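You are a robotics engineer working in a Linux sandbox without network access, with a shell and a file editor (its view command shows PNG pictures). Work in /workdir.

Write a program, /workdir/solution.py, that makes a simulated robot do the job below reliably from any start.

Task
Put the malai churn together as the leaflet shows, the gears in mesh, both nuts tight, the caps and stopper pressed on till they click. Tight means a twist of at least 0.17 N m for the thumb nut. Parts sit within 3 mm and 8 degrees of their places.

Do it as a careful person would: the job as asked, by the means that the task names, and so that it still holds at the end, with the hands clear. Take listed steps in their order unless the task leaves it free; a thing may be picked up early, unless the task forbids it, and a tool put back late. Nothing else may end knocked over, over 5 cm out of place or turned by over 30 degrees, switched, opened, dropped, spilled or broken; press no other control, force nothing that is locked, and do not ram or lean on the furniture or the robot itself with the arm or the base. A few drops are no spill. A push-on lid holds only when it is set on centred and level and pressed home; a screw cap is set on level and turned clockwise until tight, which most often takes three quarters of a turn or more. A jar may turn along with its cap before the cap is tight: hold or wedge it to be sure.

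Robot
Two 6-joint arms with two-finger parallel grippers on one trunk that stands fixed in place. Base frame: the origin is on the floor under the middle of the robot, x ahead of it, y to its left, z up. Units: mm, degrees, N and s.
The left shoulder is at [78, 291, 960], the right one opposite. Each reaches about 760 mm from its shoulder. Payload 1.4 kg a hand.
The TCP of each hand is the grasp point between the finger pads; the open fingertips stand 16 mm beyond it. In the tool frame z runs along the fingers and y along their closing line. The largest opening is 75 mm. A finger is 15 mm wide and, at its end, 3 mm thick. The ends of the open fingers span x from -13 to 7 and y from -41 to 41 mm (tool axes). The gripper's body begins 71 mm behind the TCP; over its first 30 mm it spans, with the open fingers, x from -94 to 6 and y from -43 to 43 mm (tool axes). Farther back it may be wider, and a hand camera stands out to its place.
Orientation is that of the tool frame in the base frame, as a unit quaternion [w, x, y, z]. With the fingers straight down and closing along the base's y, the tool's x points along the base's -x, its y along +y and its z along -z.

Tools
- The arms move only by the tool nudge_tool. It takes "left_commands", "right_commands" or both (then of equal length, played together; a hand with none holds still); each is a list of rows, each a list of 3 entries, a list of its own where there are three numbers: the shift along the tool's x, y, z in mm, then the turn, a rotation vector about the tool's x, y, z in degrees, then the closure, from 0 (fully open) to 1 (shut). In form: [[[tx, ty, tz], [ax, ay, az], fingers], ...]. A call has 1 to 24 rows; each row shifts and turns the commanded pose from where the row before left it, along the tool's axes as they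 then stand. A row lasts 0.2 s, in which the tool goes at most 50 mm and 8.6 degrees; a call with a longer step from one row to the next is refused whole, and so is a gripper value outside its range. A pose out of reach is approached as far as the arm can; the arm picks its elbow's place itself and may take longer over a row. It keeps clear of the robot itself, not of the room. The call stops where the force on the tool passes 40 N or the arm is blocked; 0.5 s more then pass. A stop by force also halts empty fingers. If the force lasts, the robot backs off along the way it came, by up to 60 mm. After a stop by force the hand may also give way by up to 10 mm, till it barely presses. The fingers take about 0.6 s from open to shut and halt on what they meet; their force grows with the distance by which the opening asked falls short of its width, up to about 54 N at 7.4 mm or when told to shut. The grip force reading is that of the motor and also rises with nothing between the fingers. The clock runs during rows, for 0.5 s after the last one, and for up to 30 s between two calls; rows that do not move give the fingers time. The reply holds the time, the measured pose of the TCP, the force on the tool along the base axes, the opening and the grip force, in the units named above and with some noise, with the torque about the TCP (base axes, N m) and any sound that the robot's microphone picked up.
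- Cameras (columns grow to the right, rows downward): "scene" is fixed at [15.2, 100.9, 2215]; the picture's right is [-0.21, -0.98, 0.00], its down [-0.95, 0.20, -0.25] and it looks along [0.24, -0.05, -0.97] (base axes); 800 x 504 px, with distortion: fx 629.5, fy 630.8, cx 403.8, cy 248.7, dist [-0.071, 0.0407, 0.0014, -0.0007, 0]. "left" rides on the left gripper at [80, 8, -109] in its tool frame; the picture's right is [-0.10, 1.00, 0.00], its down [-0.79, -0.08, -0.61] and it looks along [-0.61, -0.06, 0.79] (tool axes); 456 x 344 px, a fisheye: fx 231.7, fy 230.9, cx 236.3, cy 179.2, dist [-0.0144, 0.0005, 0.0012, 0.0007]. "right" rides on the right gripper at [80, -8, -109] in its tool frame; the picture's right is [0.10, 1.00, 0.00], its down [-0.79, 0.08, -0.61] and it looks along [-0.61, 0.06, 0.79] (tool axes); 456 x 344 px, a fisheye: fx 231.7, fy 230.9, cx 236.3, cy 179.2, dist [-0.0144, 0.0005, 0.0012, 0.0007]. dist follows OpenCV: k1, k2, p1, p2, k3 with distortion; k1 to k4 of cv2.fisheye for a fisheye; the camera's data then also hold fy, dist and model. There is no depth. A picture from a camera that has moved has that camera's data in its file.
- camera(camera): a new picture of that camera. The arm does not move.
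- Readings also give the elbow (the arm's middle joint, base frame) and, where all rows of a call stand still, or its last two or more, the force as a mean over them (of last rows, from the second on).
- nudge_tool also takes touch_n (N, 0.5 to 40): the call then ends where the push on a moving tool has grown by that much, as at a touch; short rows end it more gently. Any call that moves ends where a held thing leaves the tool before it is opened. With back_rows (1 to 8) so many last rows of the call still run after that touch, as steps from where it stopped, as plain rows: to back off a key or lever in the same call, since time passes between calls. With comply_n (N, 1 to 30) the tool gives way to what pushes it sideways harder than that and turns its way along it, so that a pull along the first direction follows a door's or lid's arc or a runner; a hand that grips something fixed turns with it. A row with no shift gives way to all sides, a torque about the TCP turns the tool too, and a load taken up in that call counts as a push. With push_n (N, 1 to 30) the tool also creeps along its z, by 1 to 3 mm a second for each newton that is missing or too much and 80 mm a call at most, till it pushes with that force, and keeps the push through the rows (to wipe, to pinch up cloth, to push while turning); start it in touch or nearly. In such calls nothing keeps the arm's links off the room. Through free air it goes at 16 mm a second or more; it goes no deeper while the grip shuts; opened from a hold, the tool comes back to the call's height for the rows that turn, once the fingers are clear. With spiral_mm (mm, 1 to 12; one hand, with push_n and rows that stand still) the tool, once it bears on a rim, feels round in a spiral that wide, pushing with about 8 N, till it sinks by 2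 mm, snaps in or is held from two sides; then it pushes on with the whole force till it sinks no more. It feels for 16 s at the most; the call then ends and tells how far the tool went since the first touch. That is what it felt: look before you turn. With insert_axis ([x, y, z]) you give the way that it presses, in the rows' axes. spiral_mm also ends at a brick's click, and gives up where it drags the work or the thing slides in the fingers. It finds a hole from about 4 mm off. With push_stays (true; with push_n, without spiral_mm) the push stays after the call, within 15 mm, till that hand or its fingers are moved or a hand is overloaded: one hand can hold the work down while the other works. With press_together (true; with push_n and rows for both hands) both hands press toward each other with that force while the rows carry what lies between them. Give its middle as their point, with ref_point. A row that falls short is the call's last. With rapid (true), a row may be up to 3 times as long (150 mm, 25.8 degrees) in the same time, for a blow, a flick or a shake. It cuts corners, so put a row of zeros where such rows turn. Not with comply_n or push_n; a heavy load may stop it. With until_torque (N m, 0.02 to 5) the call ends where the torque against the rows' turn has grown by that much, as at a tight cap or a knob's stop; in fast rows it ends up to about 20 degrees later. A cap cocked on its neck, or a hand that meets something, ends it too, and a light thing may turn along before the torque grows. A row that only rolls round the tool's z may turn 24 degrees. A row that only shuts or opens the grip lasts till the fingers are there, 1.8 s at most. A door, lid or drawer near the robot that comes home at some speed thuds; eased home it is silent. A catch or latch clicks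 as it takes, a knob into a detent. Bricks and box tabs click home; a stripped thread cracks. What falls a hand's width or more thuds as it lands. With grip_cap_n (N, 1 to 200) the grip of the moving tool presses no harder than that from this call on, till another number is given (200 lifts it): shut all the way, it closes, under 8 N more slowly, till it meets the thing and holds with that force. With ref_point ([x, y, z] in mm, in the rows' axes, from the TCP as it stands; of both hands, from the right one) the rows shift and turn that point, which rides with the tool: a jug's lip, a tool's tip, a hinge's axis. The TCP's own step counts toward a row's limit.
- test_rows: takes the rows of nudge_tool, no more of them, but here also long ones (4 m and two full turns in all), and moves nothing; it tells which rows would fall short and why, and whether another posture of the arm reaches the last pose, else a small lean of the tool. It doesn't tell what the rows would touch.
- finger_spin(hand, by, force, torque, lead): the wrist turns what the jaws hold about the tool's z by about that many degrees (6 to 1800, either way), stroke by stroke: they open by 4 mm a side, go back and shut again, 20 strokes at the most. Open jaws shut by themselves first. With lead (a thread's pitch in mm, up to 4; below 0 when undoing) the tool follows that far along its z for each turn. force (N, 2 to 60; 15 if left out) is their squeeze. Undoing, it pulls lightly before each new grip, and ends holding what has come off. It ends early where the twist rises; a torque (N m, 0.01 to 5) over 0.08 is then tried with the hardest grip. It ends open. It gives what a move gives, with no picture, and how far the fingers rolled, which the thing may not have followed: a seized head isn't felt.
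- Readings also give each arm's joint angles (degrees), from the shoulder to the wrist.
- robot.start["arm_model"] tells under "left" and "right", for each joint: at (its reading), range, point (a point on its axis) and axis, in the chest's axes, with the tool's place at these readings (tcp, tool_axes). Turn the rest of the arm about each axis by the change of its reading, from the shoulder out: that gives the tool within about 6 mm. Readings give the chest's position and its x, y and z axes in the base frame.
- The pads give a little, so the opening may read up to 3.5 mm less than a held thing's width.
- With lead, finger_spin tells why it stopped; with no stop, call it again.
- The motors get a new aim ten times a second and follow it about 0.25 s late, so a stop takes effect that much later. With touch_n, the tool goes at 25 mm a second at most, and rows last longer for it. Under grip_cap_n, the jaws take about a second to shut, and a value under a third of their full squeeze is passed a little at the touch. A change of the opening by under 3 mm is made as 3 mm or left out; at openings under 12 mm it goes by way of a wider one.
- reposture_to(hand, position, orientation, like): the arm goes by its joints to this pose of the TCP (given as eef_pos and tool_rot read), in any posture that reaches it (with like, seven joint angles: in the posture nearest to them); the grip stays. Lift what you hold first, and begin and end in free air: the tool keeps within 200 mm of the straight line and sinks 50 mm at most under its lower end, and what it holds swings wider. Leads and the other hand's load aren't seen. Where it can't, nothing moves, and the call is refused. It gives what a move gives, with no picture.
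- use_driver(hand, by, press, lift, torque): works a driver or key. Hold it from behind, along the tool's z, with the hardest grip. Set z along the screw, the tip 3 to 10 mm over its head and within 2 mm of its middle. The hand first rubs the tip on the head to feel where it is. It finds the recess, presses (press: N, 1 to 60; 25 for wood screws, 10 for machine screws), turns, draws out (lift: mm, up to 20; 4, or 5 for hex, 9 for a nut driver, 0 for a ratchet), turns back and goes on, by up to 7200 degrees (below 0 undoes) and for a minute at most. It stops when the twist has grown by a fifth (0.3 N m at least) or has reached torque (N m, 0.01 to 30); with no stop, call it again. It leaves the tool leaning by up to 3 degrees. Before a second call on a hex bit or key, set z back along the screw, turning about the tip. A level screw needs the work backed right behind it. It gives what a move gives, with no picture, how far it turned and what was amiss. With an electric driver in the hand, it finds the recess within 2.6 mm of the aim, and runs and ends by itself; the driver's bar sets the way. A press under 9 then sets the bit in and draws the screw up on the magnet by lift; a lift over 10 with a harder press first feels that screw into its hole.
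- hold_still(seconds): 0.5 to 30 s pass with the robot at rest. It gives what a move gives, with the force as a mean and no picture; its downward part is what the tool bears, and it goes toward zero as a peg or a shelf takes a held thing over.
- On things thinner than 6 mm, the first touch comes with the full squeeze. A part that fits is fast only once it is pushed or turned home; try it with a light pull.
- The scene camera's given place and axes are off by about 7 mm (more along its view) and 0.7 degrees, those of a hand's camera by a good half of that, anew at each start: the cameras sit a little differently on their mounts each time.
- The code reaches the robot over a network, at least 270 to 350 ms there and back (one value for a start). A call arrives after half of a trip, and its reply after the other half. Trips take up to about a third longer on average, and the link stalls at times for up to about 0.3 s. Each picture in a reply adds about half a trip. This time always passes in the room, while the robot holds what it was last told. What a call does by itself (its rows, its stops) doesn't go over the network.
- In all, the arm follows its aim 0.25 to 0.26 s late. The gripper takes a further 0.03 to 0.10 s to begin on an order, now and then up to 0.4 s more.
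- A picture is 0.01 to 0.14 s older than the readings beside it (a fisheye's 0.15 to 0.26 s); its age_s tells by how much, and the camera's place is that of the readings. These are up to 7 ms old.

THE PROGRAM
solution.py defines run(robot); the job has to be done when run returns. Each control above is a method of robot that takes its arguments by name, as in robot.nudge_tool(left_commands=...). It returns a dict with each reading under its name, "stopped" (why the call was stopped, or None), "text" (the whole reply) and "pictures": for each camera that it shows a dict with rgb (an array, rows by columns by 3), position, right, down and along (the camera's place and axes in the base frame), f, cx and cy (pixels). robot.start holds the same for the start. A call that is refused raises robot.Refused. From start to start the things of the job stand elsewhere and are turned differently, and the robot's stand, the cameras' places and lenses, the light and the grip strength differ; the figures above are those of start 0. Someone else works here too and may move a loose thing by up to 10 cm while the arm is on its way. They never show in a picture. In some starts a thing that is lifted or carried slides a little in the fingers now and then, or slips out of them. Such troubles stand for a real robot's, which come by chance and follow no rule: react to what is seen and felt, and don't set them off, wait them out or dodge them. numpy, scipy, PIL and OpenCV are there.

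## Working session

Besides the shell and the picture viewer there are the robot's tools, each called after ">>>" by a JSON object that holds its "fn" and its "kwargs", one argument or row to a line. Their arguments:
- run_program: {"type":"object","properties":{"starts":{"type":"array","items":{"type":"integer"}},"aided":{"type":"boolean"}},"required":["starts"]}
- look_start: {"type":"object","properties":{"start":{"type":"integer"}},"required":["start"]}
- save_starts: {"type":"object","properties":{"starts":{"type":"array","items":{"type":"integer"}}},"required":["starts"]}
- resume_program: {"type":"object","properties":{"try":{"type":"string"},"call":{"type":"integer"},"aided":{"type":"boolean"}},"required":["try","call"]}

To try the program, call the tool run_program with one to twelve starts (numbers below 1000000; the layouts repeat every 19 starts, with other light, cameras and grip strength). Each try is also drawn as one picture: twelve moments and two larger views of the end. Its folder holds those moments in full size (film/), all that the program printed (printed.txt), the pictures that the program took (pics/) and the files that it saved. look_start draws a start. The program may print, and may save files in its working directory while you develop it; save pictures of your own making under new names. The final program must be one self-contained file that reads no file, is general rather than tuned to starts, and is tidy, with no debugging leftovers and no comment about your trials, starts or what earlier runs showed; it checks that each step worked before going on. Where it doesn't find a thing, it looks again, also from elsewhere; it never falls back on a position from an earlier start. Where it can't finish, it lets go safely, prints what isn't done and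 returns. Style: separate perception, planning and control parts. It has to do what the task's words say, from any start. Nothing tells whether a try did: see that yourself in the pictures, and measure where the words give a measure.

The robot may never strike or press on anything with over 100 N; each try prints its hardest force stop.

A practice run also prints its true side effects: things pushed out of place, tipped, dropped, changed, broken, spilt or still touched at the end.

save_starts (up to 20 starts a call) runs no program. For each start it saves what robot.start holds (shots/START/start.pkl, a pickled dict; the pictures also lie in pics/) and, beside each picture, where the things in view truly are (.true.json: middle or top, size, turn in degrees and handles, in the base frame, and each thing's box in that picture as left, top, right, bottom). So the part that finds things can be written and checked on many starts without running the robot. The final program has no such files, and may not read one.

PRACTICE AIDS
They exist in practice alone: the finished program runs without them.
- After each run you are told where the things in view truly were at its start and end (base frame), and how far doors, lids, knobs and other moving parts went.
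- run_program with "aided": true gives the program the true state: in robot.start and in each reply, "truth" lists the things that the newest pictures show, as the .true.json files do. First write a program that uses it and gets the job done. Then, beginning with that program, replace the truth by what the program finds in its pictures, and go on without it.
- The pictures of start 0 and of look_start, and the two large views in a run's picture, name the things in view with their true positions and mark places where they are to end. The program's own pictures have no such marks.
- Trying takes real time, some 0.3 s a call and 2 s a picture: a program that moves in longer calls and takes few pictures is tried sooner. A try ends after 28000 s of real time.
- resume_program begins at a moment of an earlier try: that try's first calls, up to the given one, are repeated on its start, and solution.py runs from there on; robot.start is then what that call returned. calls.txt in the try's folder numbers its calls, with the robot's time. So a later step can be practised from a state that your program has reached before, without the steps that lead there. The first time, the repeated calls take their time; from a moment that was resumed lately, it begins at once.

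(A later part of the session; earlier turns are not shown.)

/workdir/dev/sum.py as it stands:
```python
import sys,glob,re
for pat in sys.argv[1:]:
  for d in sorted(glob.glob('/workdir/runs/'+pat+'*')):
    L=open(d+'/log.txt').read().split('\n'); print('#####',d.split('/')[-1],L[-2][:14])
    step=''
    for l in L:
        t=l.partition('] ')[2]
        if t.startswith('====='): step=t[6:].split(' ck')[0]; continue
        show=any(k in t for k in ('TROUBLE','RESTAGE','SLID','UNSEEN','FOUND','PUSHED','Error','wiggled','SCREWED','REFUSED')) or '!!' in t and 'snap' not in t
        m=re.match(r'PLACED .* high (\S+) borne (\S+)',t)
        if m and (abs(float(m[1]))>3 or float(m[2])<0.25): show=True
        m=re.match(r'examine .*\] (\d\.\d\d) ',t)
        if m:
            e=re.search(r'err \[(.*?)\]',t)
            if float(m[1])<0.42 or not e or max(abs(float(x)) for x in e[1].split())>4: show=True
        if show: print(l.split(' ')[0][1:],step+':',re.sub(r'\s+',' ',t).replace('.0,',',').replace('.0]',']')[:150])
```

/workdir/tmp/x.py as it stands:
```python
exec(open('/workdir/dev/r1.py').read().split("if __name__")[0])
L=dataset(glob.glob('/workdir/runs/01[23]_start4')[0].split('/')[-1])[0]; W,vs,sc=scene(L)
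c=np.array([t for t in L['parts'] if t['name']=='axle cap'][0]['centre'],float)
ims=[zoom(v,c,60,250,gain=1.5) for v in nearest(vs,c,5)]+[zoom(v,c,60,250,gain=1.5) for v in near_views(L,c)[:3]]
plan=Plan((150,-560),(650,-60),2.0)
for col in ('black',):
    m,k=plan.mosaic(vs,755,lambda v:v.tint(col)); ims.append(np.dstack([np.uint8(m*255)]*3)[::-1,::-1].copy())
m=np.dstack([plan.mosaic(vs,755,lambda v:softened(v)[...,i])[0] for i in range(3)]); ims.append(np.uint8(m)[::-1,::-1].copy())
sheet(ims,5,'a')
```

>>> {"fn": "run_program", "kwargs": {
  "starts": [0,1,2,5],
  "aided": true
}}

```text
start 0: the program ran to its end; ended at 1033 s after 542 calls; force stops 0; side effects: none; picture: runs/022_start0/film.png
truly, at the start (base frame, mm): churn pot middle [466.0, 73.0, 792.0], turned 178.0 degrees; churn spindle middle [370.0, 305.0, 810.0], turned -98.0 degrees; churn paddle middle [317.0, 383.0, 751.0], turned -140.0 degrees; churn paddle middle [323.0, 510.0, 751.0], turned -102.0 degrees; paddle spacer middle [464.0, 241.0, 754.0], turned 150.0 degrees; churn lid middle [554.0, 442.0, 769.0], turned 140.0 degrees; brass bush middle [470.0, -218.0, 757.0], turned -141.0 degrees; small gear middle [319.0, -231.0, 755.0], turned 2.0 degrees; thrust ring middle [517.0, -281.0, 752.0], turned -73.0 degrees; crank gear middle [481.0, -139.0, 771.0], turned -35.0 degrees; axle cap middle [412.0, -178.0, 757.0], turned 89.0 degrees; spindle cap middle [311.0, -189.0, 747.0], turned 47.0 degrees; filler stopper middle [580.0, -266.0, 758.0], turned -159.0 degrees; thumb nut middle [396.0, -268.0, 757.0], turned -164.0 degrees; thumb nut middle [604.0, -131.0, 757.0], turned -16.0 degrees; paddle board middle [470.0, 361.0, 754.0], turned -98.0 degrees
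truly, at the end (base frame, mm): churn pot middle [362.0, 7.0, 792.0], turned 125.0 degrees; churn spindle middle [360.0, 8.0, 806.0], turned -114.0 degrees; churn paddle middle [361.0, 7.0, 780.0], turned 126.0 degrees; churn paddle middle [406.0, 386.0, 761.0], turned -174.0 degrees; paddle spacer middle [360.0, 8.0, 793.0], turned 114.0 degrees; churn lid middle [555.0, 442.0, 769.0], turned 140.0 degrees; brass bush middle [470.0, -218.0, 757.0], turned -141.0 degrees; small gear middle [319.0, -231.0, 755.0], turned 2.0 degrees; thrust ring middle [517.0, -281.0, 752.0], turned -73.0 degrees; crank gear middle [481.0, -139.0, 771.0], turned -35.0 degrees; axle cap middle [412.0, -178.0, 757.0], turned 89.0 degrees; spindle cap middle [311.0, -189.0, 747.0], turned 47.0 degrees; filler stopper middle [580.0, -266.0, 758.0], turned -159.0 degrees; thumb nut middle [396.0, -268.0, 757.0], turned -164.0 degrees; thumb nut middle [604.0, -131.0, 757.0], turned -16.0 degrees; paddle board middle [470.0, 361.0, 754.0], turned -98.0 degrees
Not done: paddle

start 1: the program ran to its end; ended at 971 s after 511 calls; force stops 0; side effects: ch ring is still touched; picture: runs/022_start1/film.png
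truly, at the start (base frame, mm): churn pot middle [385.0, -15.0, 792.0], turned -114.0 degrees; churn spindle middle [328.0, 205.0, 810.0], turned -91.0 degrees; churn paddle middle [342.0, 365.0, 759.0], turned 68.0 degrees; churn paddle middle [259.0, 358.0, 749.0], turned 94.0 degrees; paddle spacer middle [354.0, 239.0, 754.0], turned 47.0 degrees; churn lid middle [574.0, 319.0, 767.0], turned -79.0 degrees; brass bush middle [392.0, -272.0, 757.0], turned -78.0 degrees; small gear middle [314.0, -392.0, 759.0], turned 93.0 degrees; thrust ring middle [271.0, -330.0, 748.0], turned -165.0 degrees; crank gear middle [487.0, -255.0, 771.0], turned -90.0 degrees; axle cap middle [582.0, -225.0, 747.0], turned 60.0 degrees; spindle cap middle [474.0, -311.0, 757.0], turned 70.0 degrees; filler stopper middle [409.0, -332.0, 758.0], turned -175.0 degrees; thumb nut middle [528.0, -388.0, 757.0], turned 57.0 degrees; thumb nut middle [329.0, -334.0, 757.0], turned 76.0 degrees; gear board middle [417.0, -310.0, 745.0], turned -90.0 degrees
truly, at the end (base frame, mm): churn pot middle [298.0, -11.0, 792.0], turned -71.0 degrees; churn spindle middle [298.0, -10.0, 806.0], turned -136.0 degrees; churn paddle middle [298.0, -10.0, 805.0], turned -16.0 degrees; churn lid middle [298.0, -10.0, 844.0], turned -83.0 degrees; brass bush middle [392.0, -272.0, 757.0], turned -78.0 degrees; small gear middle [314.0, -392.0, 759.0], turned 93.0 degrees; thrust ring middle [260.0, -337.0, 982.0], turned -81.0 degrees; crank gear middle [487.0, -255.0, 771.0], turned -90.0 degrees; axle cap middle [582.0, -225.0, 747.0], turned 60.0 degrees; spindle cap middle [474.0, -311.0, 757.0], turned 70.0 degrees; filler stopper middle [409.0, -332.0, 758.0], turned -175.0 degrees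; thumb nut middle [528.0, -388.0, 757.0], turned 57.0 degrees; thumb nut middle [329.0, -334.0, 757.0], turned 76.0 degrees; gear board middle [417.0, -310.0, 745.0], turned -90.0 degrees; paddle board middle [419.0, 273.0, 754.0], turned -91.0 degrees
n array element with a sequence. The requested array has an inhomogeneous shape after 1 dimensions. The detected shape was (2,) + inhomogeneous part.

start 2: the program ran to its end; ended at 4599 s after 2475 calls; force stops 0; side effects: ch gear is still touched; picture: runs/022_start2/film.png
truly, at the start (base frame, mm): churn pot middle [310.0, 119.0, 792.0], turned 151.0 degrees; churn spindle middle [278.0, 287.0, 810.0], turned -86.0 degrees; churn paddle middle [216.0, 385.0, 758.0], turned -13.0 degrees; churn paddle middle [427.0, 275.0, 759.0], turned 173.0 degrees; paddle spacer middle [219.0, 444.0, 754.0], turned 66.0 degrees; churn lid middle [513.0, 422.0, 767.0], turned 58.0 degrees; brass bush middle [344.0, -254.0, 757.0], turned -35.0 degrees; small gear middle [216.0, -140.0, 754.0], turned 50.0 degrees; thrust ring middle [509.0, -127.0, 750.0], turned 179.0 degrees; crank gear middle [412.0, -156.0, 771.0], turned 46.0 degrees; axle cap middle [316.0, -147.0, 757.0], turned 103.0 degrees; spindle cap middle [531.0, -262.0, 747.0], turned 85.0 degrees; filler stopper middle [271.0, -270.0, 758.0], turned 66.0 degrees; thumb nut middle [502.0, -225.0, 757.0], turned -1.0 degrees; thumb nut middle [459.0, -293.0, 757.0], turned 103.0 degrees; gear board middle [367.0, -210.0, 745.0], turned -90.0 degrees
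truly, at the end (base frame, mm): churn pot middle [320.0, -14.0, 792.0], turned 132.0 degrees; churn spindle middle [320.0, -14.0, 806.0], turned -65.0 degrees; churn lid middle [319.0, -14.0, 844.0], turned -48.0 degrees; brass bush middle [320.0, -15.0, 832.0], turned -30.0 degrees; small gear middle [215.0, -141.0, 754.0], turned 48.0 degrees; thrust ring middle [352.0, 15.0, 838.0], turned -169.0 degrees; crank gear middle [239.0, -333.0, 990.0], turned -87.0 degrees; axle cap middle [315.0, -148.0, 757.0], turned 103.0 degrees; spindle cap middle [531.0, -262.0, 747.0], turned 85.0 degrees; filler stopper middle [293.0, -37.0, 837.0], turned 173.0 degrees; thumb nut middle [368.0, -68.0, 838.0], turned -7.0 degrees; thumb nut middle [271.0, 40.0, 838.0], turned 130.0 degrees; paddle board middle [363.0, 363.0, 754.0], turned -86.0 degrees; gear board middle [366.0, -211.0, 745.0], turned -90.0 degrees
Not done: crank

start 5: the program ran to its end; ended at 1875 s after 1048 calls; force stops 0; side effects: ch nut0 is still touched; picture: runs/022_start5/film.png
truly, at the start (base frame, mm): churn pot middle [430.0, 27.0, 792.0], turned 164.0 degrees; churn spindle middle [346.0, 256.0, 810.0], turned -88.0 degrees; churn paddle middle [320.0, 395.0, 759.0], turned 85.0 degrees; churn paddle middle [547.0, 405.0, 759.0], turned -143.0 degrees; paddle spacer middle [259.0, 240.0, 744.0], turned -162.0 degrees; churn lid middle [528.0, 243.0, 769.0], turned 92.0 degrees; brass bush middle [257.0, -195.0, 751.0], turned -84.0 degrees; small gear middle [258.0, -293.0, 755.0], turned 67.0 degrees; thrust ring middle [436.0, -252.0, 752.0], turned -113.0 degrees; crank gear middle [467.0, -204.0, 771.0], turned 168.0 degrees; axle cap middle [365.0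, -222.0, 757.0], turned -72.0 degrees; spindle cap middle [308.0, -215.0, 757.0], turned -140.0 degrees; filler stopper middle [312.0, -317.0, 758.0], turned -13.0 degrees; thumb nut middle [445.0, -333.0, 757.0], turned -75.0 degrees; thumb nut middle [559.0, -315.0, 752.0], turned -91.0 degrees; gear board middle [408.0, -243.0, 745.0], turned -92.0 degrees
truly, at the end (base frame, mm): churn pot middle [318.0, -6.0, 792.0], turned 146.0 degrees; churn spindle middle [318.0, -6.0, 806.0], turned -101.0 degrees; churn lid middle [317.0, -6.0, 844.0], turned -33.0 degrees; brass bush middle [317.0, -6.0, 832.0], turned -147.0 degrees; small gear middle [259.0, -294.0, 755.0], turned 69.0 degrees; thrust ring middle [341.0, 31.0, 838.0], turned -102.0 degrees; crank gear middle [469.0, -204.0, 771.0], turned 169.0 degrees; axle cap middle [365.0, -222.0, 757.0], turned -72.0 degrees; spindle cap middle [309.0, -215.0, 757.0], turned -140.0 degrees; filler stopper middle [298.0, -36.0, 833.0], turned 39.0 degrees; thumb nut middle [261.0, -332.0, 982.0], turned -79.0 degrees; thumb nut middle [559.0, -315.0, 752.0], turned -91.0 degrees; gear board middle [409.0, -243.0, 745.0], turned -92.0 degrees; paddle board middle [434.0, 329.0, 754.0], turned -88.0 degrees
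Not done: nut
```

```bash
cd /workdir; python3 dev/sum.py 022_start0 022_start1 022_start5 | cut -c1-170; tail -22 runs/022_start1/log.txt | cut -c1-200
```

```text
##### 022_start0 [541 47s] exam
147 spindle:  SLID [ 1.75 0.49 -1.44 1.82 0.64 -0.38]
184 paddle: RESTAGE paddle tilt 89 -> 145 score 6.4 [405.91 395.17 771.22] cost 1.7 graze 0.0
258 spacer:  SLID [ 2.6 -0.2 -2.33 -0.45 -2.97 -0.02]
279 spacer: PLACED spacer high -4.8 borne 0.61 TRUE [360, 8, 793] yaw 114 tilt 3 err [ 1.6 -2.4 -0.2]
279 paddle: RESTAGE paddle tilt 89 -> 35 score 10.2 [404.09 384.83 763.6 ] cost 0.7 graze 0.0
309 paddle: RESTAGE paddle tilt 90 -> 145 score 10.5 [405.91 395.17 778.59] cost 0.7 graze 0.0
337 paddle: examine paddle [401.61 390.38] 0.41 ('paddle', 'tilt 90', False, 'TRUE [395, 394, 761] yaw -170 tilt 90 err [0.2 0.5 0.6]') [165, 166, 166]
337 paddle: RESTAGE paddle tilt 90 -> 145 score 10.6 [405.91 395.17 778.59] cost 0.7 graze 0.0
347 paddle:  SLID [-0.22 0.05 -8.1 -4.75 16.28 0.59]
364 paddle: RESTAGE paddle tilt 85 -> 35 score 10.7 [404.09 384.83 763.6 ] cost 0.7 graze 0.0
392 paddle: RESTAGE paddle tilt 89 -> 35 score 10.8 [404.09 384.83 763.6 ] cost 0.7 graze 0.0
404 paddle:  SLID [-1.83 0.88 -0.3 0.19 1.58 2.45]
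418 paddle: RESTAGE paddle tilt 89 -> 145 score 9.1 [405. 395.25 774.64] cost 0.7 graze 0.0
433 paddle:  SLID [-0.45 0.14 1.75 -0.17 -3.88 0.31]
450 paddle: examine paddle [408.31 389.13] 0.39 ('paddle', 'tilt 82', False, 'TRUE [413, 398, 761] yaw 169 tilt 90 err [-0.3 -2.6 0.2]') [165, 166, 165]
450 paddle: RESTAGE paddle tilt 82 -> 30 score 10.2 [402.12 393.55 758.75] cost 3.0 graze 0.0
459 paddle:  SLID [-0.11 1.14 -6.54 2.01 8.89 1.71]
476 paddle: RESTAGE paddle tilt 88 -> 35 score 10.3 [405. 384.75 759.65] cost 0.7 graze 0.0
502 paddle: examine paddle [402.35 390.6 ] 0.42 ('paddle', 'tilt 90', False, 'TRUE [410, 400, 761] yaw 170 tilt 90 err [-0.1 5.3 -4.7]') [166, 166, 165]
502 paddle: RESTAGE paddle tilt 90 -> 35 score 10.8 [404.09 384.83 763.6 ] cost 0.7 graze 0.0
525 paddle:  SLID [ 1.17 0.73 -5.21 0.3 9.5 1.94]
##### 022_start1 
121 : examine axle cap [ 576.9 -226.84] 0.39 ('axle cap', 'tilt 0', True, 'TRUE [582, -225, 747] yaw 60 tilt 180 err [ 1.1 -0.1 0.7]') [153, 151, 151]
151 spindle:  SLID [ 3.8 2.76 -2.5 -0.41 -0.32 0.8 ]
228 spacer:  SLID [ 2.27 -0.2 -3.68 -0.37 -4.52 0.01]
252 spacer:  wiggled to 1.4 of 5.0 [-0.7 3.1 7.7]
253 spacer:  wiggled to 1.4 of 5.0 [-1.4 2.8 9. ]
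269 spacer:  wiggled to 1.2 of 5.0 [-3.7 4.6 7.9]
270 spacer:  wiggled to 1.3 of 5.0 [-2.3 4.3 7.7]
283 spacer:  wiggled to 0.8 of 5.0 [-1.2 3.4 9.5]
284 spacer:  wiggled to 0.8 of 5.0 [-1.7 2.8 9.6]
288 spacer: TROUBLE the spacer does not go into its place ck_288 rss 286
317 spacer:  SLID [ 1.24 -1.2 -2.56 -0.62 -0.52 0.02]
326 spacer:  wiggled to 16.5 of 5.0 [ 1. -1.4 2.1]
334 spacer: PLACED spacer high 3.4 borne 0.53 TRUE [299, -11, 793] yaw 6 tilt 0 err [-1.2 -0.5 -1. ]
367 lid: RESTAGE lid tilt 8 -> 0 score 16.9 [450. 300. 750.] cost 0.0 graze 0.0
445 lid:  wiggled to 1.2 of 5.0 [-2.6 2.5 5.5]
446 lid:  wiggled to 14.1 of 5.0 [-0.8 1.2 0.6]
452 lid:  POT UNSEEN 0.21
452 lid: PLACED lid high -4.0 borne 0.16 TRUE [298, -10, 844] yaw -83 tilt 0 err [ 1. -6.4 0.6]
452 ring: RESTAGE ring tilt 35 -> 15 score 8.6 [ 390.33 -404.6 752.93] cost 2.5 graze 0.0
479 ring:  SLID [-0.15 -0.26 -2.3 -9.17 7.37 -0.12]
510 ring:  POT UNSEEN 0.15
##### 022_start5 [1047 89s] TRO
112 : examine nut [ 557.31 -315.72] 0.39 ('nut', 'tilt 88', False, 'TRUE [559, -315, 752] yaw -91 tilt 90 err [ 4.3 -0. -0.3]') [155, 154, 154]
149 spindle:  !! stopped in row 8 (left hand): the held thing left the tool; the commanded pose is now the measured one None
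150 spindle: TROUBLE the left arm fell short: stopped in row 8 (left hand): the held thing left the tool; the commanded pose is now the measured one ck_150 rss 282
188 spindle: FOUND CHURN 0.66 TRUE [436, 20, 792] yaw 166 tilt 0 err [-0.3 -0.4 -0. ]
198 spindle:  SLID [ 5.05 -0.89 -0.93 0.09 -0.29 0.25]
295 spacer: PLACED spacer high -4.8 borne 0.46 TRUE [316, -5, 793] yaw -123 tilt 3 err [ 0.7 -2. 0.4]
325 paddle:  wiggled to 1.0 of 5.0 [-2.6 4.3 8.7]
326 paddle:  wiggled to 1.0 of 5.0 [-1.4 4.2 8.4]
469 bush: RESTAGE bush tilt 96 -> 90 score 12.6 [ 381.13 -155.14 761.8 ] cost 2.0 graze 0.0
484 bush:  SLID [-0.31 0.21 -3.45 0.1 12.69 0.59]
499 bush: RESTAGE bush tilt 89 -> 20 score 3.0 [ 374.76 -152.73 752.73] cost 2.0 graze 0.0
521 bush:  !! stopped in row 7 (right hand): the arm was blocked (hand on something outside); the commanded pose is now the measured one None
522 bush: TROUBLE the right arm fell short: stopped in row 7 (right hand): the arm was blocked (hand on something outside); the commanded pose is now the measur
542 bush: RESTAGE bush tilt 89 -> 90 score 18.4 [ 382.52 -147.26 761.8 ] cost 0.0 graze 0.0
577 bush: RESTAGE bush tilt 91 -> 20 score 9.4 [ 375.48 -152.69 752.72] cost 0.0 graze 0.0
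590 bush:  SLID [ -1.62 -0.69 -10.29 -7.63 22.11 0. ]
608 bush: examine bush [ 375.96 -149.97] 0.35 ('bush', 'tilt 180', True, 'TRUE [376, -149, 760] yaw -118 tilt 58 err [-0.8 2.7 -3. ]') [155, 154, 154]
620 bush: examine bush [ 378.3 -148.68] 0.32 ('bush', 'tilt 0', True, 'TRUE [376, -149, 760] yaw -118 tilt 58 err [-4.8 -0.3 -3.1]') [155, 154, 154]
626 bush: examine bush [ 355.11 -209.06] 0.20 ('bush', 'tilt 0', True, 'TRUE [376, -149, 760] yaw -118 tilt 58 err [-16.9 -71. -3.1]') [153, 154, 155]
667 bush: examine bush [ 377.36 -148.55] 0.35 ('bush', 'tilt 180', True, 'TRUE [376, -149, 760] yaw -118 tilt 58 err [-1.5 2.7 -2.9]') [154, 153, 153]
673 bush: examine bush [297.42 -65.21] 0.22 ('bush', 'tilt 180', True, 'TRUE [376, -149, 760] yaw -118 tilt 58 err [-88.8 88.2 -13. ]') [220, 220, 220]
680 bush: examine bush [424.36 683.11] 0.10 ('bush', 'tilt 0', True, 'TRUE [376, -149, 760] yaw -118 tilt 58 err [ 52.3 838.9 -13.1]') [153, 149, 146]
686 bush: examine bush [337.7 684.68] 0.09 ('bush', 'tilt 180', True, 'TRUE [376, -149, 760] yaw -118 tilt 58 err [-35.6 847.9 -13.1]') [152, 148, 151]
693 bush: examine bush [ 555. -330.] 0.23 ('bush', 'tilt 117', False, 'TRUE [376, -149, 760] yaw -118 tilt 58 err [ 171.1 -183.6 0.6]') [154, 153, 154]
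699 bush: examine bush [ 372.5 -152.5] 0.35 ('bush', 'tilt 180', True, 'TRUE [376, -149, 760] yaw -118 tilt 58 err [-0.3 2.9 -2.9]') [152, 154, 152]
706 bush: examine bush [627.5 192.5] 0.15 ('bush', 'tilt 180', True, 'TRUE [376, -149, 760] yaw -118 tilt 58 err [250. 323.4 -13. ]') [181, 180, 178]
712 bush: examine bush [620. 172.5] 0.19 ('bush', 'tilt 91', False, 'TRUE [376, -149, 760] yaw -118 tilt 58 err [252.4 295.9 -10.8]') [181, 179, 152]
727 bush: examine bush [296.89 211.86] 0.17 ('bush', 'tilt 60', False, 'TRUE [376, -149, 760] yaw -118 tilt 58 err [-72.2 360.2 -4. ]') [151, 151, 152]
735 bush: examine bush [295.21 224.58] 0.16 ('bush', 'tilt 94', False, 'TRUE [376, -149, 760] yaw -118 tilt 58 err [-85.4 368.1 0.9]') [151, 179, 152]
751 bush: examine bush [286.18 424.17] 0.17 ('bush', 'tilt 91', False, 'TRUE [376, -149, 760] yaw -118 tilt 58 err [-86. 569.1 -6.6]') [152, 151, 151]
758 bush: examine bush [420.37 680.63] 0.10 ('bush', 'tilt 92', False, 'TRUE [376, -149, 760] yaw -118 tilt 58 err [ 57.7 843.1 -13.5]') [155, 154, 151]
771 bush: examine bush [ 375.32 -151.61] 0.34 ('bush', 'tilt 180', True, 'TRUE [376, -149, 760] yaw -118 tilt 58 err [-0.4 1.7 -3. ]') [154, 153, 153]
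777 bush: examine bush [ 370.43 -174.55] 0.20 ('gear', 'tilt 88', False, 'TRUE [259, -294, 755] yaw 69 tilt 35 err [110.8 126.3 11.6]') [153, 153, 154]
791 bush: examine bush [ 375.08 -157.8 ] 0.38 ('bush', 'tilt 91', False, 'TRUE [376, -149, 760] yaw -118 tilt 58 err [2.5 4.6 0.4]') [154, 153, 154]
791 bush: RESTAGE bush tilt 91 -> 15 score 8.1 [ 374.64 -152.04 752.05] cost 1.0 graze 0.0
806 bush:  SLID [ 0.91 5.46 -8.02 21.19 -3.88 -0.53]
820 bush: RESTAGE bush tilt 90 -> 20 score 8.8 [ 372.26 -150. 752.72] cost 0.0 graze 0.0
876 bush:  SLID [-0.26 -0.37 -2.74 -4.06 4.57 -0.03]
892 bush:  POT UNSEEN 0.24
900 bush:  SLID [ 0.18 0.28 2.65 3.93 -4.41 0.22]
950 bush:  wiggled to -1.6 of 3.7 [-2.8 -2.8 7.9]
951 bush:  wiggled to 5.0 of 3.7 [-1.1 -0.5 4.1]
1018 stopper:  wiggled to -2.2 of 3.5 [-2.7 -1.2 8.6]
1019 stopper:  wiggled to 3.7 of 3.5 [-1. 0.9 6.3]
1032 nut:  SLID [ 0.78 -0.18 5.39 0.16 -25.8 0.08]
1032 nut: TROUBLE that is out of the right arm's reach ck_1032 rss 371
1034 nut: TROUBLE that is out of the right arm's reach ck_1034 rss 371
1036 nut: TROUBLE that is out of the right arm's reach ck_1036 rss 371
1038 nut: TROUBLE that is out of the right arm's reach ck_1038 rss 371
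1040 nut: TROUBLE that is out of the right arm's reach ck_1040 rss 371
1042 nut: TROUBLE that is out of the right arm's reach ck_1042 rss 371
1044 nut: TROUBLE that is out of the right arm's reach ck_1044 rss 371
1046 nut: TROUBLE that is out of the right arm's reach ck_1046 rss 371
1047 nut: TROUBLE that is out of the right arm's reach ck_1047 rss 371
  File "solution.py", line 2435, in do
    self.advance(place)
    ~~~~~~~~~~~~^^^^^^^
  File "solution.py", line 2409, in advance
    self.fitter.mount(arm, part, plan[1], place, plan[2])
    ~~~~~~~~~~~~~~~~~^^^^^^^^^^^^^^^^^^^^^^^^^^^^^^^^^^^^
  File "solution.py", line 2240, in mount
    self.approach(arm, place, yaw)
    ~~~~~~~~~~~~~^^^^^^^^^^^^^^^^^
  File "solution.py", line 2174, in approach
    self.scout.find_churn(self.churn)
    ~~~~~~~~~~~~~~~~~~~~~^^^^^^^^^^^^
  File "solution.py", line 2045, in find_churn
    score, pot = find_pot(self.survey(), middle - 200, middle + 200)
                          ~~~~~~~~~~~^^
  File "solution.py", line 1951, in survey
    arm.follow([arm.station(*station)])
    ~~~~~~~~~~^^^^^^^^^^^^^^^^^^^^^^^^^
  File "solution.py", line 1750, in follow
    leg = np.array([last, *leg])
ValueError: setting an array element with a sequence. The requested array has an inhomogeneous shape after 1 dimensions. The detected shape was (2,) + inhomogeneous part.
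```

```bash
cd /workdir; python3 dev/sum.py 022_start2 | cut -c1-150 | head -60
```

```text
##### 022_start2 [2475 147s] TR
151 spindle:  SLID [ 3.53 -5.86 -0.32 -1.66 -1.45 -0.11]
153 spindle:  SLID [-1.42 2.05 0.5 2.81 1.62 -0.09]
303 spacer: PLACED spacer high -5.1 borne 0.69 TRUE [329, -3, 793] yaw 15 tilt 3 err [ 0.9 -2.9 0.8]
303 paddle: RESTAGE paddle tilt 12 -> 5 score 15.9 [330.72 404.66 753.81] cost 0.0 graze 0.0
351 paddle:  SLID [ 9.44 -0.97 -3.53 -2.34 -24.05 -0.29]
354 paddle:  SLID [-3.21 -3.01 -6.85 -5.31 5.2 -0.39]
357 paddle:  SLID [-0.15 -0.09 -5.41 0.28 -0.43 0.03]
388 paddle: PLACED paddle high 0.2 borne 0.18 TRUE [332, 10, 812] yaw -155 tilt 30 err [ -2.2 -17. -6.1]
388 lid: RESTAGE lid tilt 8 -> 0 score 18.5 [405. 375. 750.] cost 0.0 graze 0.0
401 lid: TROUBLE the lid is not where it was ck_401 rss 286
413 lid: RESTAGE lid tilt 8 -> 0 score 18.4 [405. 375. 750.] cost 0.0 graze 0.0
422 lid: TROUBLE the lid is not where it was ck_422 rss 304
434 lid: RESTAGE lid tilt 8 -> 0 score 18.5 [405. 375. 750.] cost 0.0 graze 0.0
498 lid:  wiggled to 1.1 of 5.0 [-3.6 6.2 4.5]
499 lid:  wiggled to 1.5 of 5.0 [-1.4 3.8 6.2]
529 lid:  wiggled to 0.9 of 5.0 [-4.5 5.8 5.8]
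530 lid:  wiggled to 1.4 of 5.0 [-0.9 1.9 6.6]
559 lid:  wiggled to 0.8 of 5.0 [-2.5 3.9 5.7]
560 lid:  wiggled to 1.5 of 5.0 [-2.8 6.1 6.2]
564 lid: TROUBLE the lid does not go into its place ck_564 rss 308
619 lid:  wiggled to 0.1 of 5.0 [-2.1 3.7 6.8]
620 lid:  wiggled to 14.1 of 5.0 [0.3 0.6 1.5]
655 ring: RESTAGE ring tilt 51 -> 25 score 7.5 [ 404.18 -255.22 754.78] cost 2.0 graze 0.0
707 ring:  SLID [ 3.63 0.37 -3.64 0.05 -3.19 -0. ]
744 ring:  POT UNSEEN 0.25
750 ring:  wiggled to 2.9 of 5.0 [-3.1 -2.1 8.7]
751 ring:  wiggled to 2.8 of 5.0 [-2.6 -3.3 7.6]
785 ring:  wiggled to 3.2 of 5.0 [-6.5 -5. 4.1]
786 ring:  wiggled to 3.3 of 5.0 [-5.1 -4.6 5.6]
813 ring:  wiggled to 3.3 of 5.0 [-4.7 -4.3 5.5]
814 ring:  wiggled to 3.4 of 5.0 [-3.3 -2.3 6.4]
818 ring: TROUBLE the ring does not go into its place ck_818 rss 308
853 ring:  SLID [ 1.89 2.87 -3.39 2.46 -1.7 0.04]
866 ring:  wiggled to 3.1 of 5.0 [-3.9 -3.6 5.9]
867 ring:  wiggled to 15.0 of 5.0 [-1.2 -1.6 0.9]
915 bush:  wiggled to -1.6 of 3.7 [-3.7 -4.5 7.3]
916 bush:  wiggled to -1.4 of 3.7 [-4.6 -3.6 11.4]
967 bush:  wiggled to -3.0 of 3.7 [-3.2 -1.8 8.2]
968 bush:  wiggled to -2.6 of 3.7 [-2.4 -2.4 8.7]
995 bush:  SLID [ 1.56 1.29 -10.43 -3.39 4.11 0.16]
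1013 bush: PLACED bush high 3.6 borne 0.52 TRUE [330, -7, 838] yaw -11 tilt 3 err [-1.2 1. -6.9]
1028 stopper:  SLID [ 1.72 1.67 4.18 18.8 -17.88 0.58]
1028 stopper: TROUBLE that is out of the right arm's reach ck_1028 rss 308
1064 stopper:  SLID [ 2.21 1.73 3.56 17.83 -19.5 0.24]
1064 stopper: TROUBLE that is out of the right arm's reach ck_1064 rss 308
1094 stopper:  SLID [ 1.52 1.96 4.26 23.04 -14.86 0.38]
1094 stopper: TROUBLE that is out of the right arm's reach ck_1094 rss 308
1119 stopper: TROUBLE the stopper is not where it was ck_1119 rss 308
1134 stopper: TROUBLE the stopper is not where it was ck_1134 rss 345
1156 stopper:  SLID [ 1.36 2.03 4.45 24.22 -13.08 0.25]
1156 stopper: TROUBLE that is out of the right arm's reach ck_1156 rss 345
1181 stopper: TROUBLE the stopper is not where it was ck_1181 rss 345
1204 stopper:  SLID [ 1.41 1.76 4.45 22.94 -13.58 -0.04]
1204 stopper: TROUBLE that is out of the right arm's reach ck_1204 rss 348
1241 stopper:  SLID [ -0.84 -1.31 -12.72 -6.54 4.29 0.03]
1278 stopper: PLACED stopper high 3.5 borne 0.38 TRUE [310, -34, 838] yaw -172 tilt 31 err [-0.8 -1. -5.5]
1293 stopper: PUSHED False TRUE [310, -34, 838] yaw -170 tilt 24 err [-0.8 -1. -5.5]
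1318 nut: PLACED nut high 3.1 borne 0.38 TRUE [270, 36, 844] yaw 159 tilt 0 err [-2.4 -2.1 0.3]
1331 nut:  POT UNSEEN 0.24
```

```bash
cd /workdir; ls; wc -l src/*; cat build.sh; ls dev; ls runs | tail -20
```

```text
__pycache__
build.sh
dev
pics
runs
shots
solution.py
src
start0
tmp
   274 src/a_geometry.py
   196 src/b_things.py
   142 src/c_robot.py
   330 src/d_perception.py
   340 src/e_survey.py
   329 src/f_planning.py
   319 src/g_control.py
   524 src/h_job.py
  2454 total
#!/bin/sh
# build.sh -> final program;  build.sh dev/x.py [more] -> dev program with harness
cd /workdir
if [ -z "$1" ]; then cat src/*.py | grep -v '#D$' > solution.py; else cat src/*.py dev/ck.py "$@" dev/harness.py > solution.py; fi
python3 -m py_compile solution.py
a2.py
a4.py
a5.py
a6.py
ba0.py
ba1.py
base0.py
c1.py
ck.py
common.py
ctl0.py
edge.py
fin.py
harness.py
kin.py
m1.py
m2.py
mkw.py
none.py
off.py
p1.py
p2.py
p3.py
p4.py
p5.py
p6.py
p7.py
p8.py
p9.py
r1.py
r2.py
r3.py
s1.py
shapes.py
sum.py
t1.py
t2.py
t3.py
t4.py
t5.py
t6.py
util.py
v1.py
v2.py
013_start5
013_start6
013_start7
013_start8
013_start9
014_start13
014_start4
015_start13
015_start4
016_start4
017_start4
018_start0
018_start7
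019_start7
020_start7
021_start7
022_start0
022_start1
022_start2
022_start5
```

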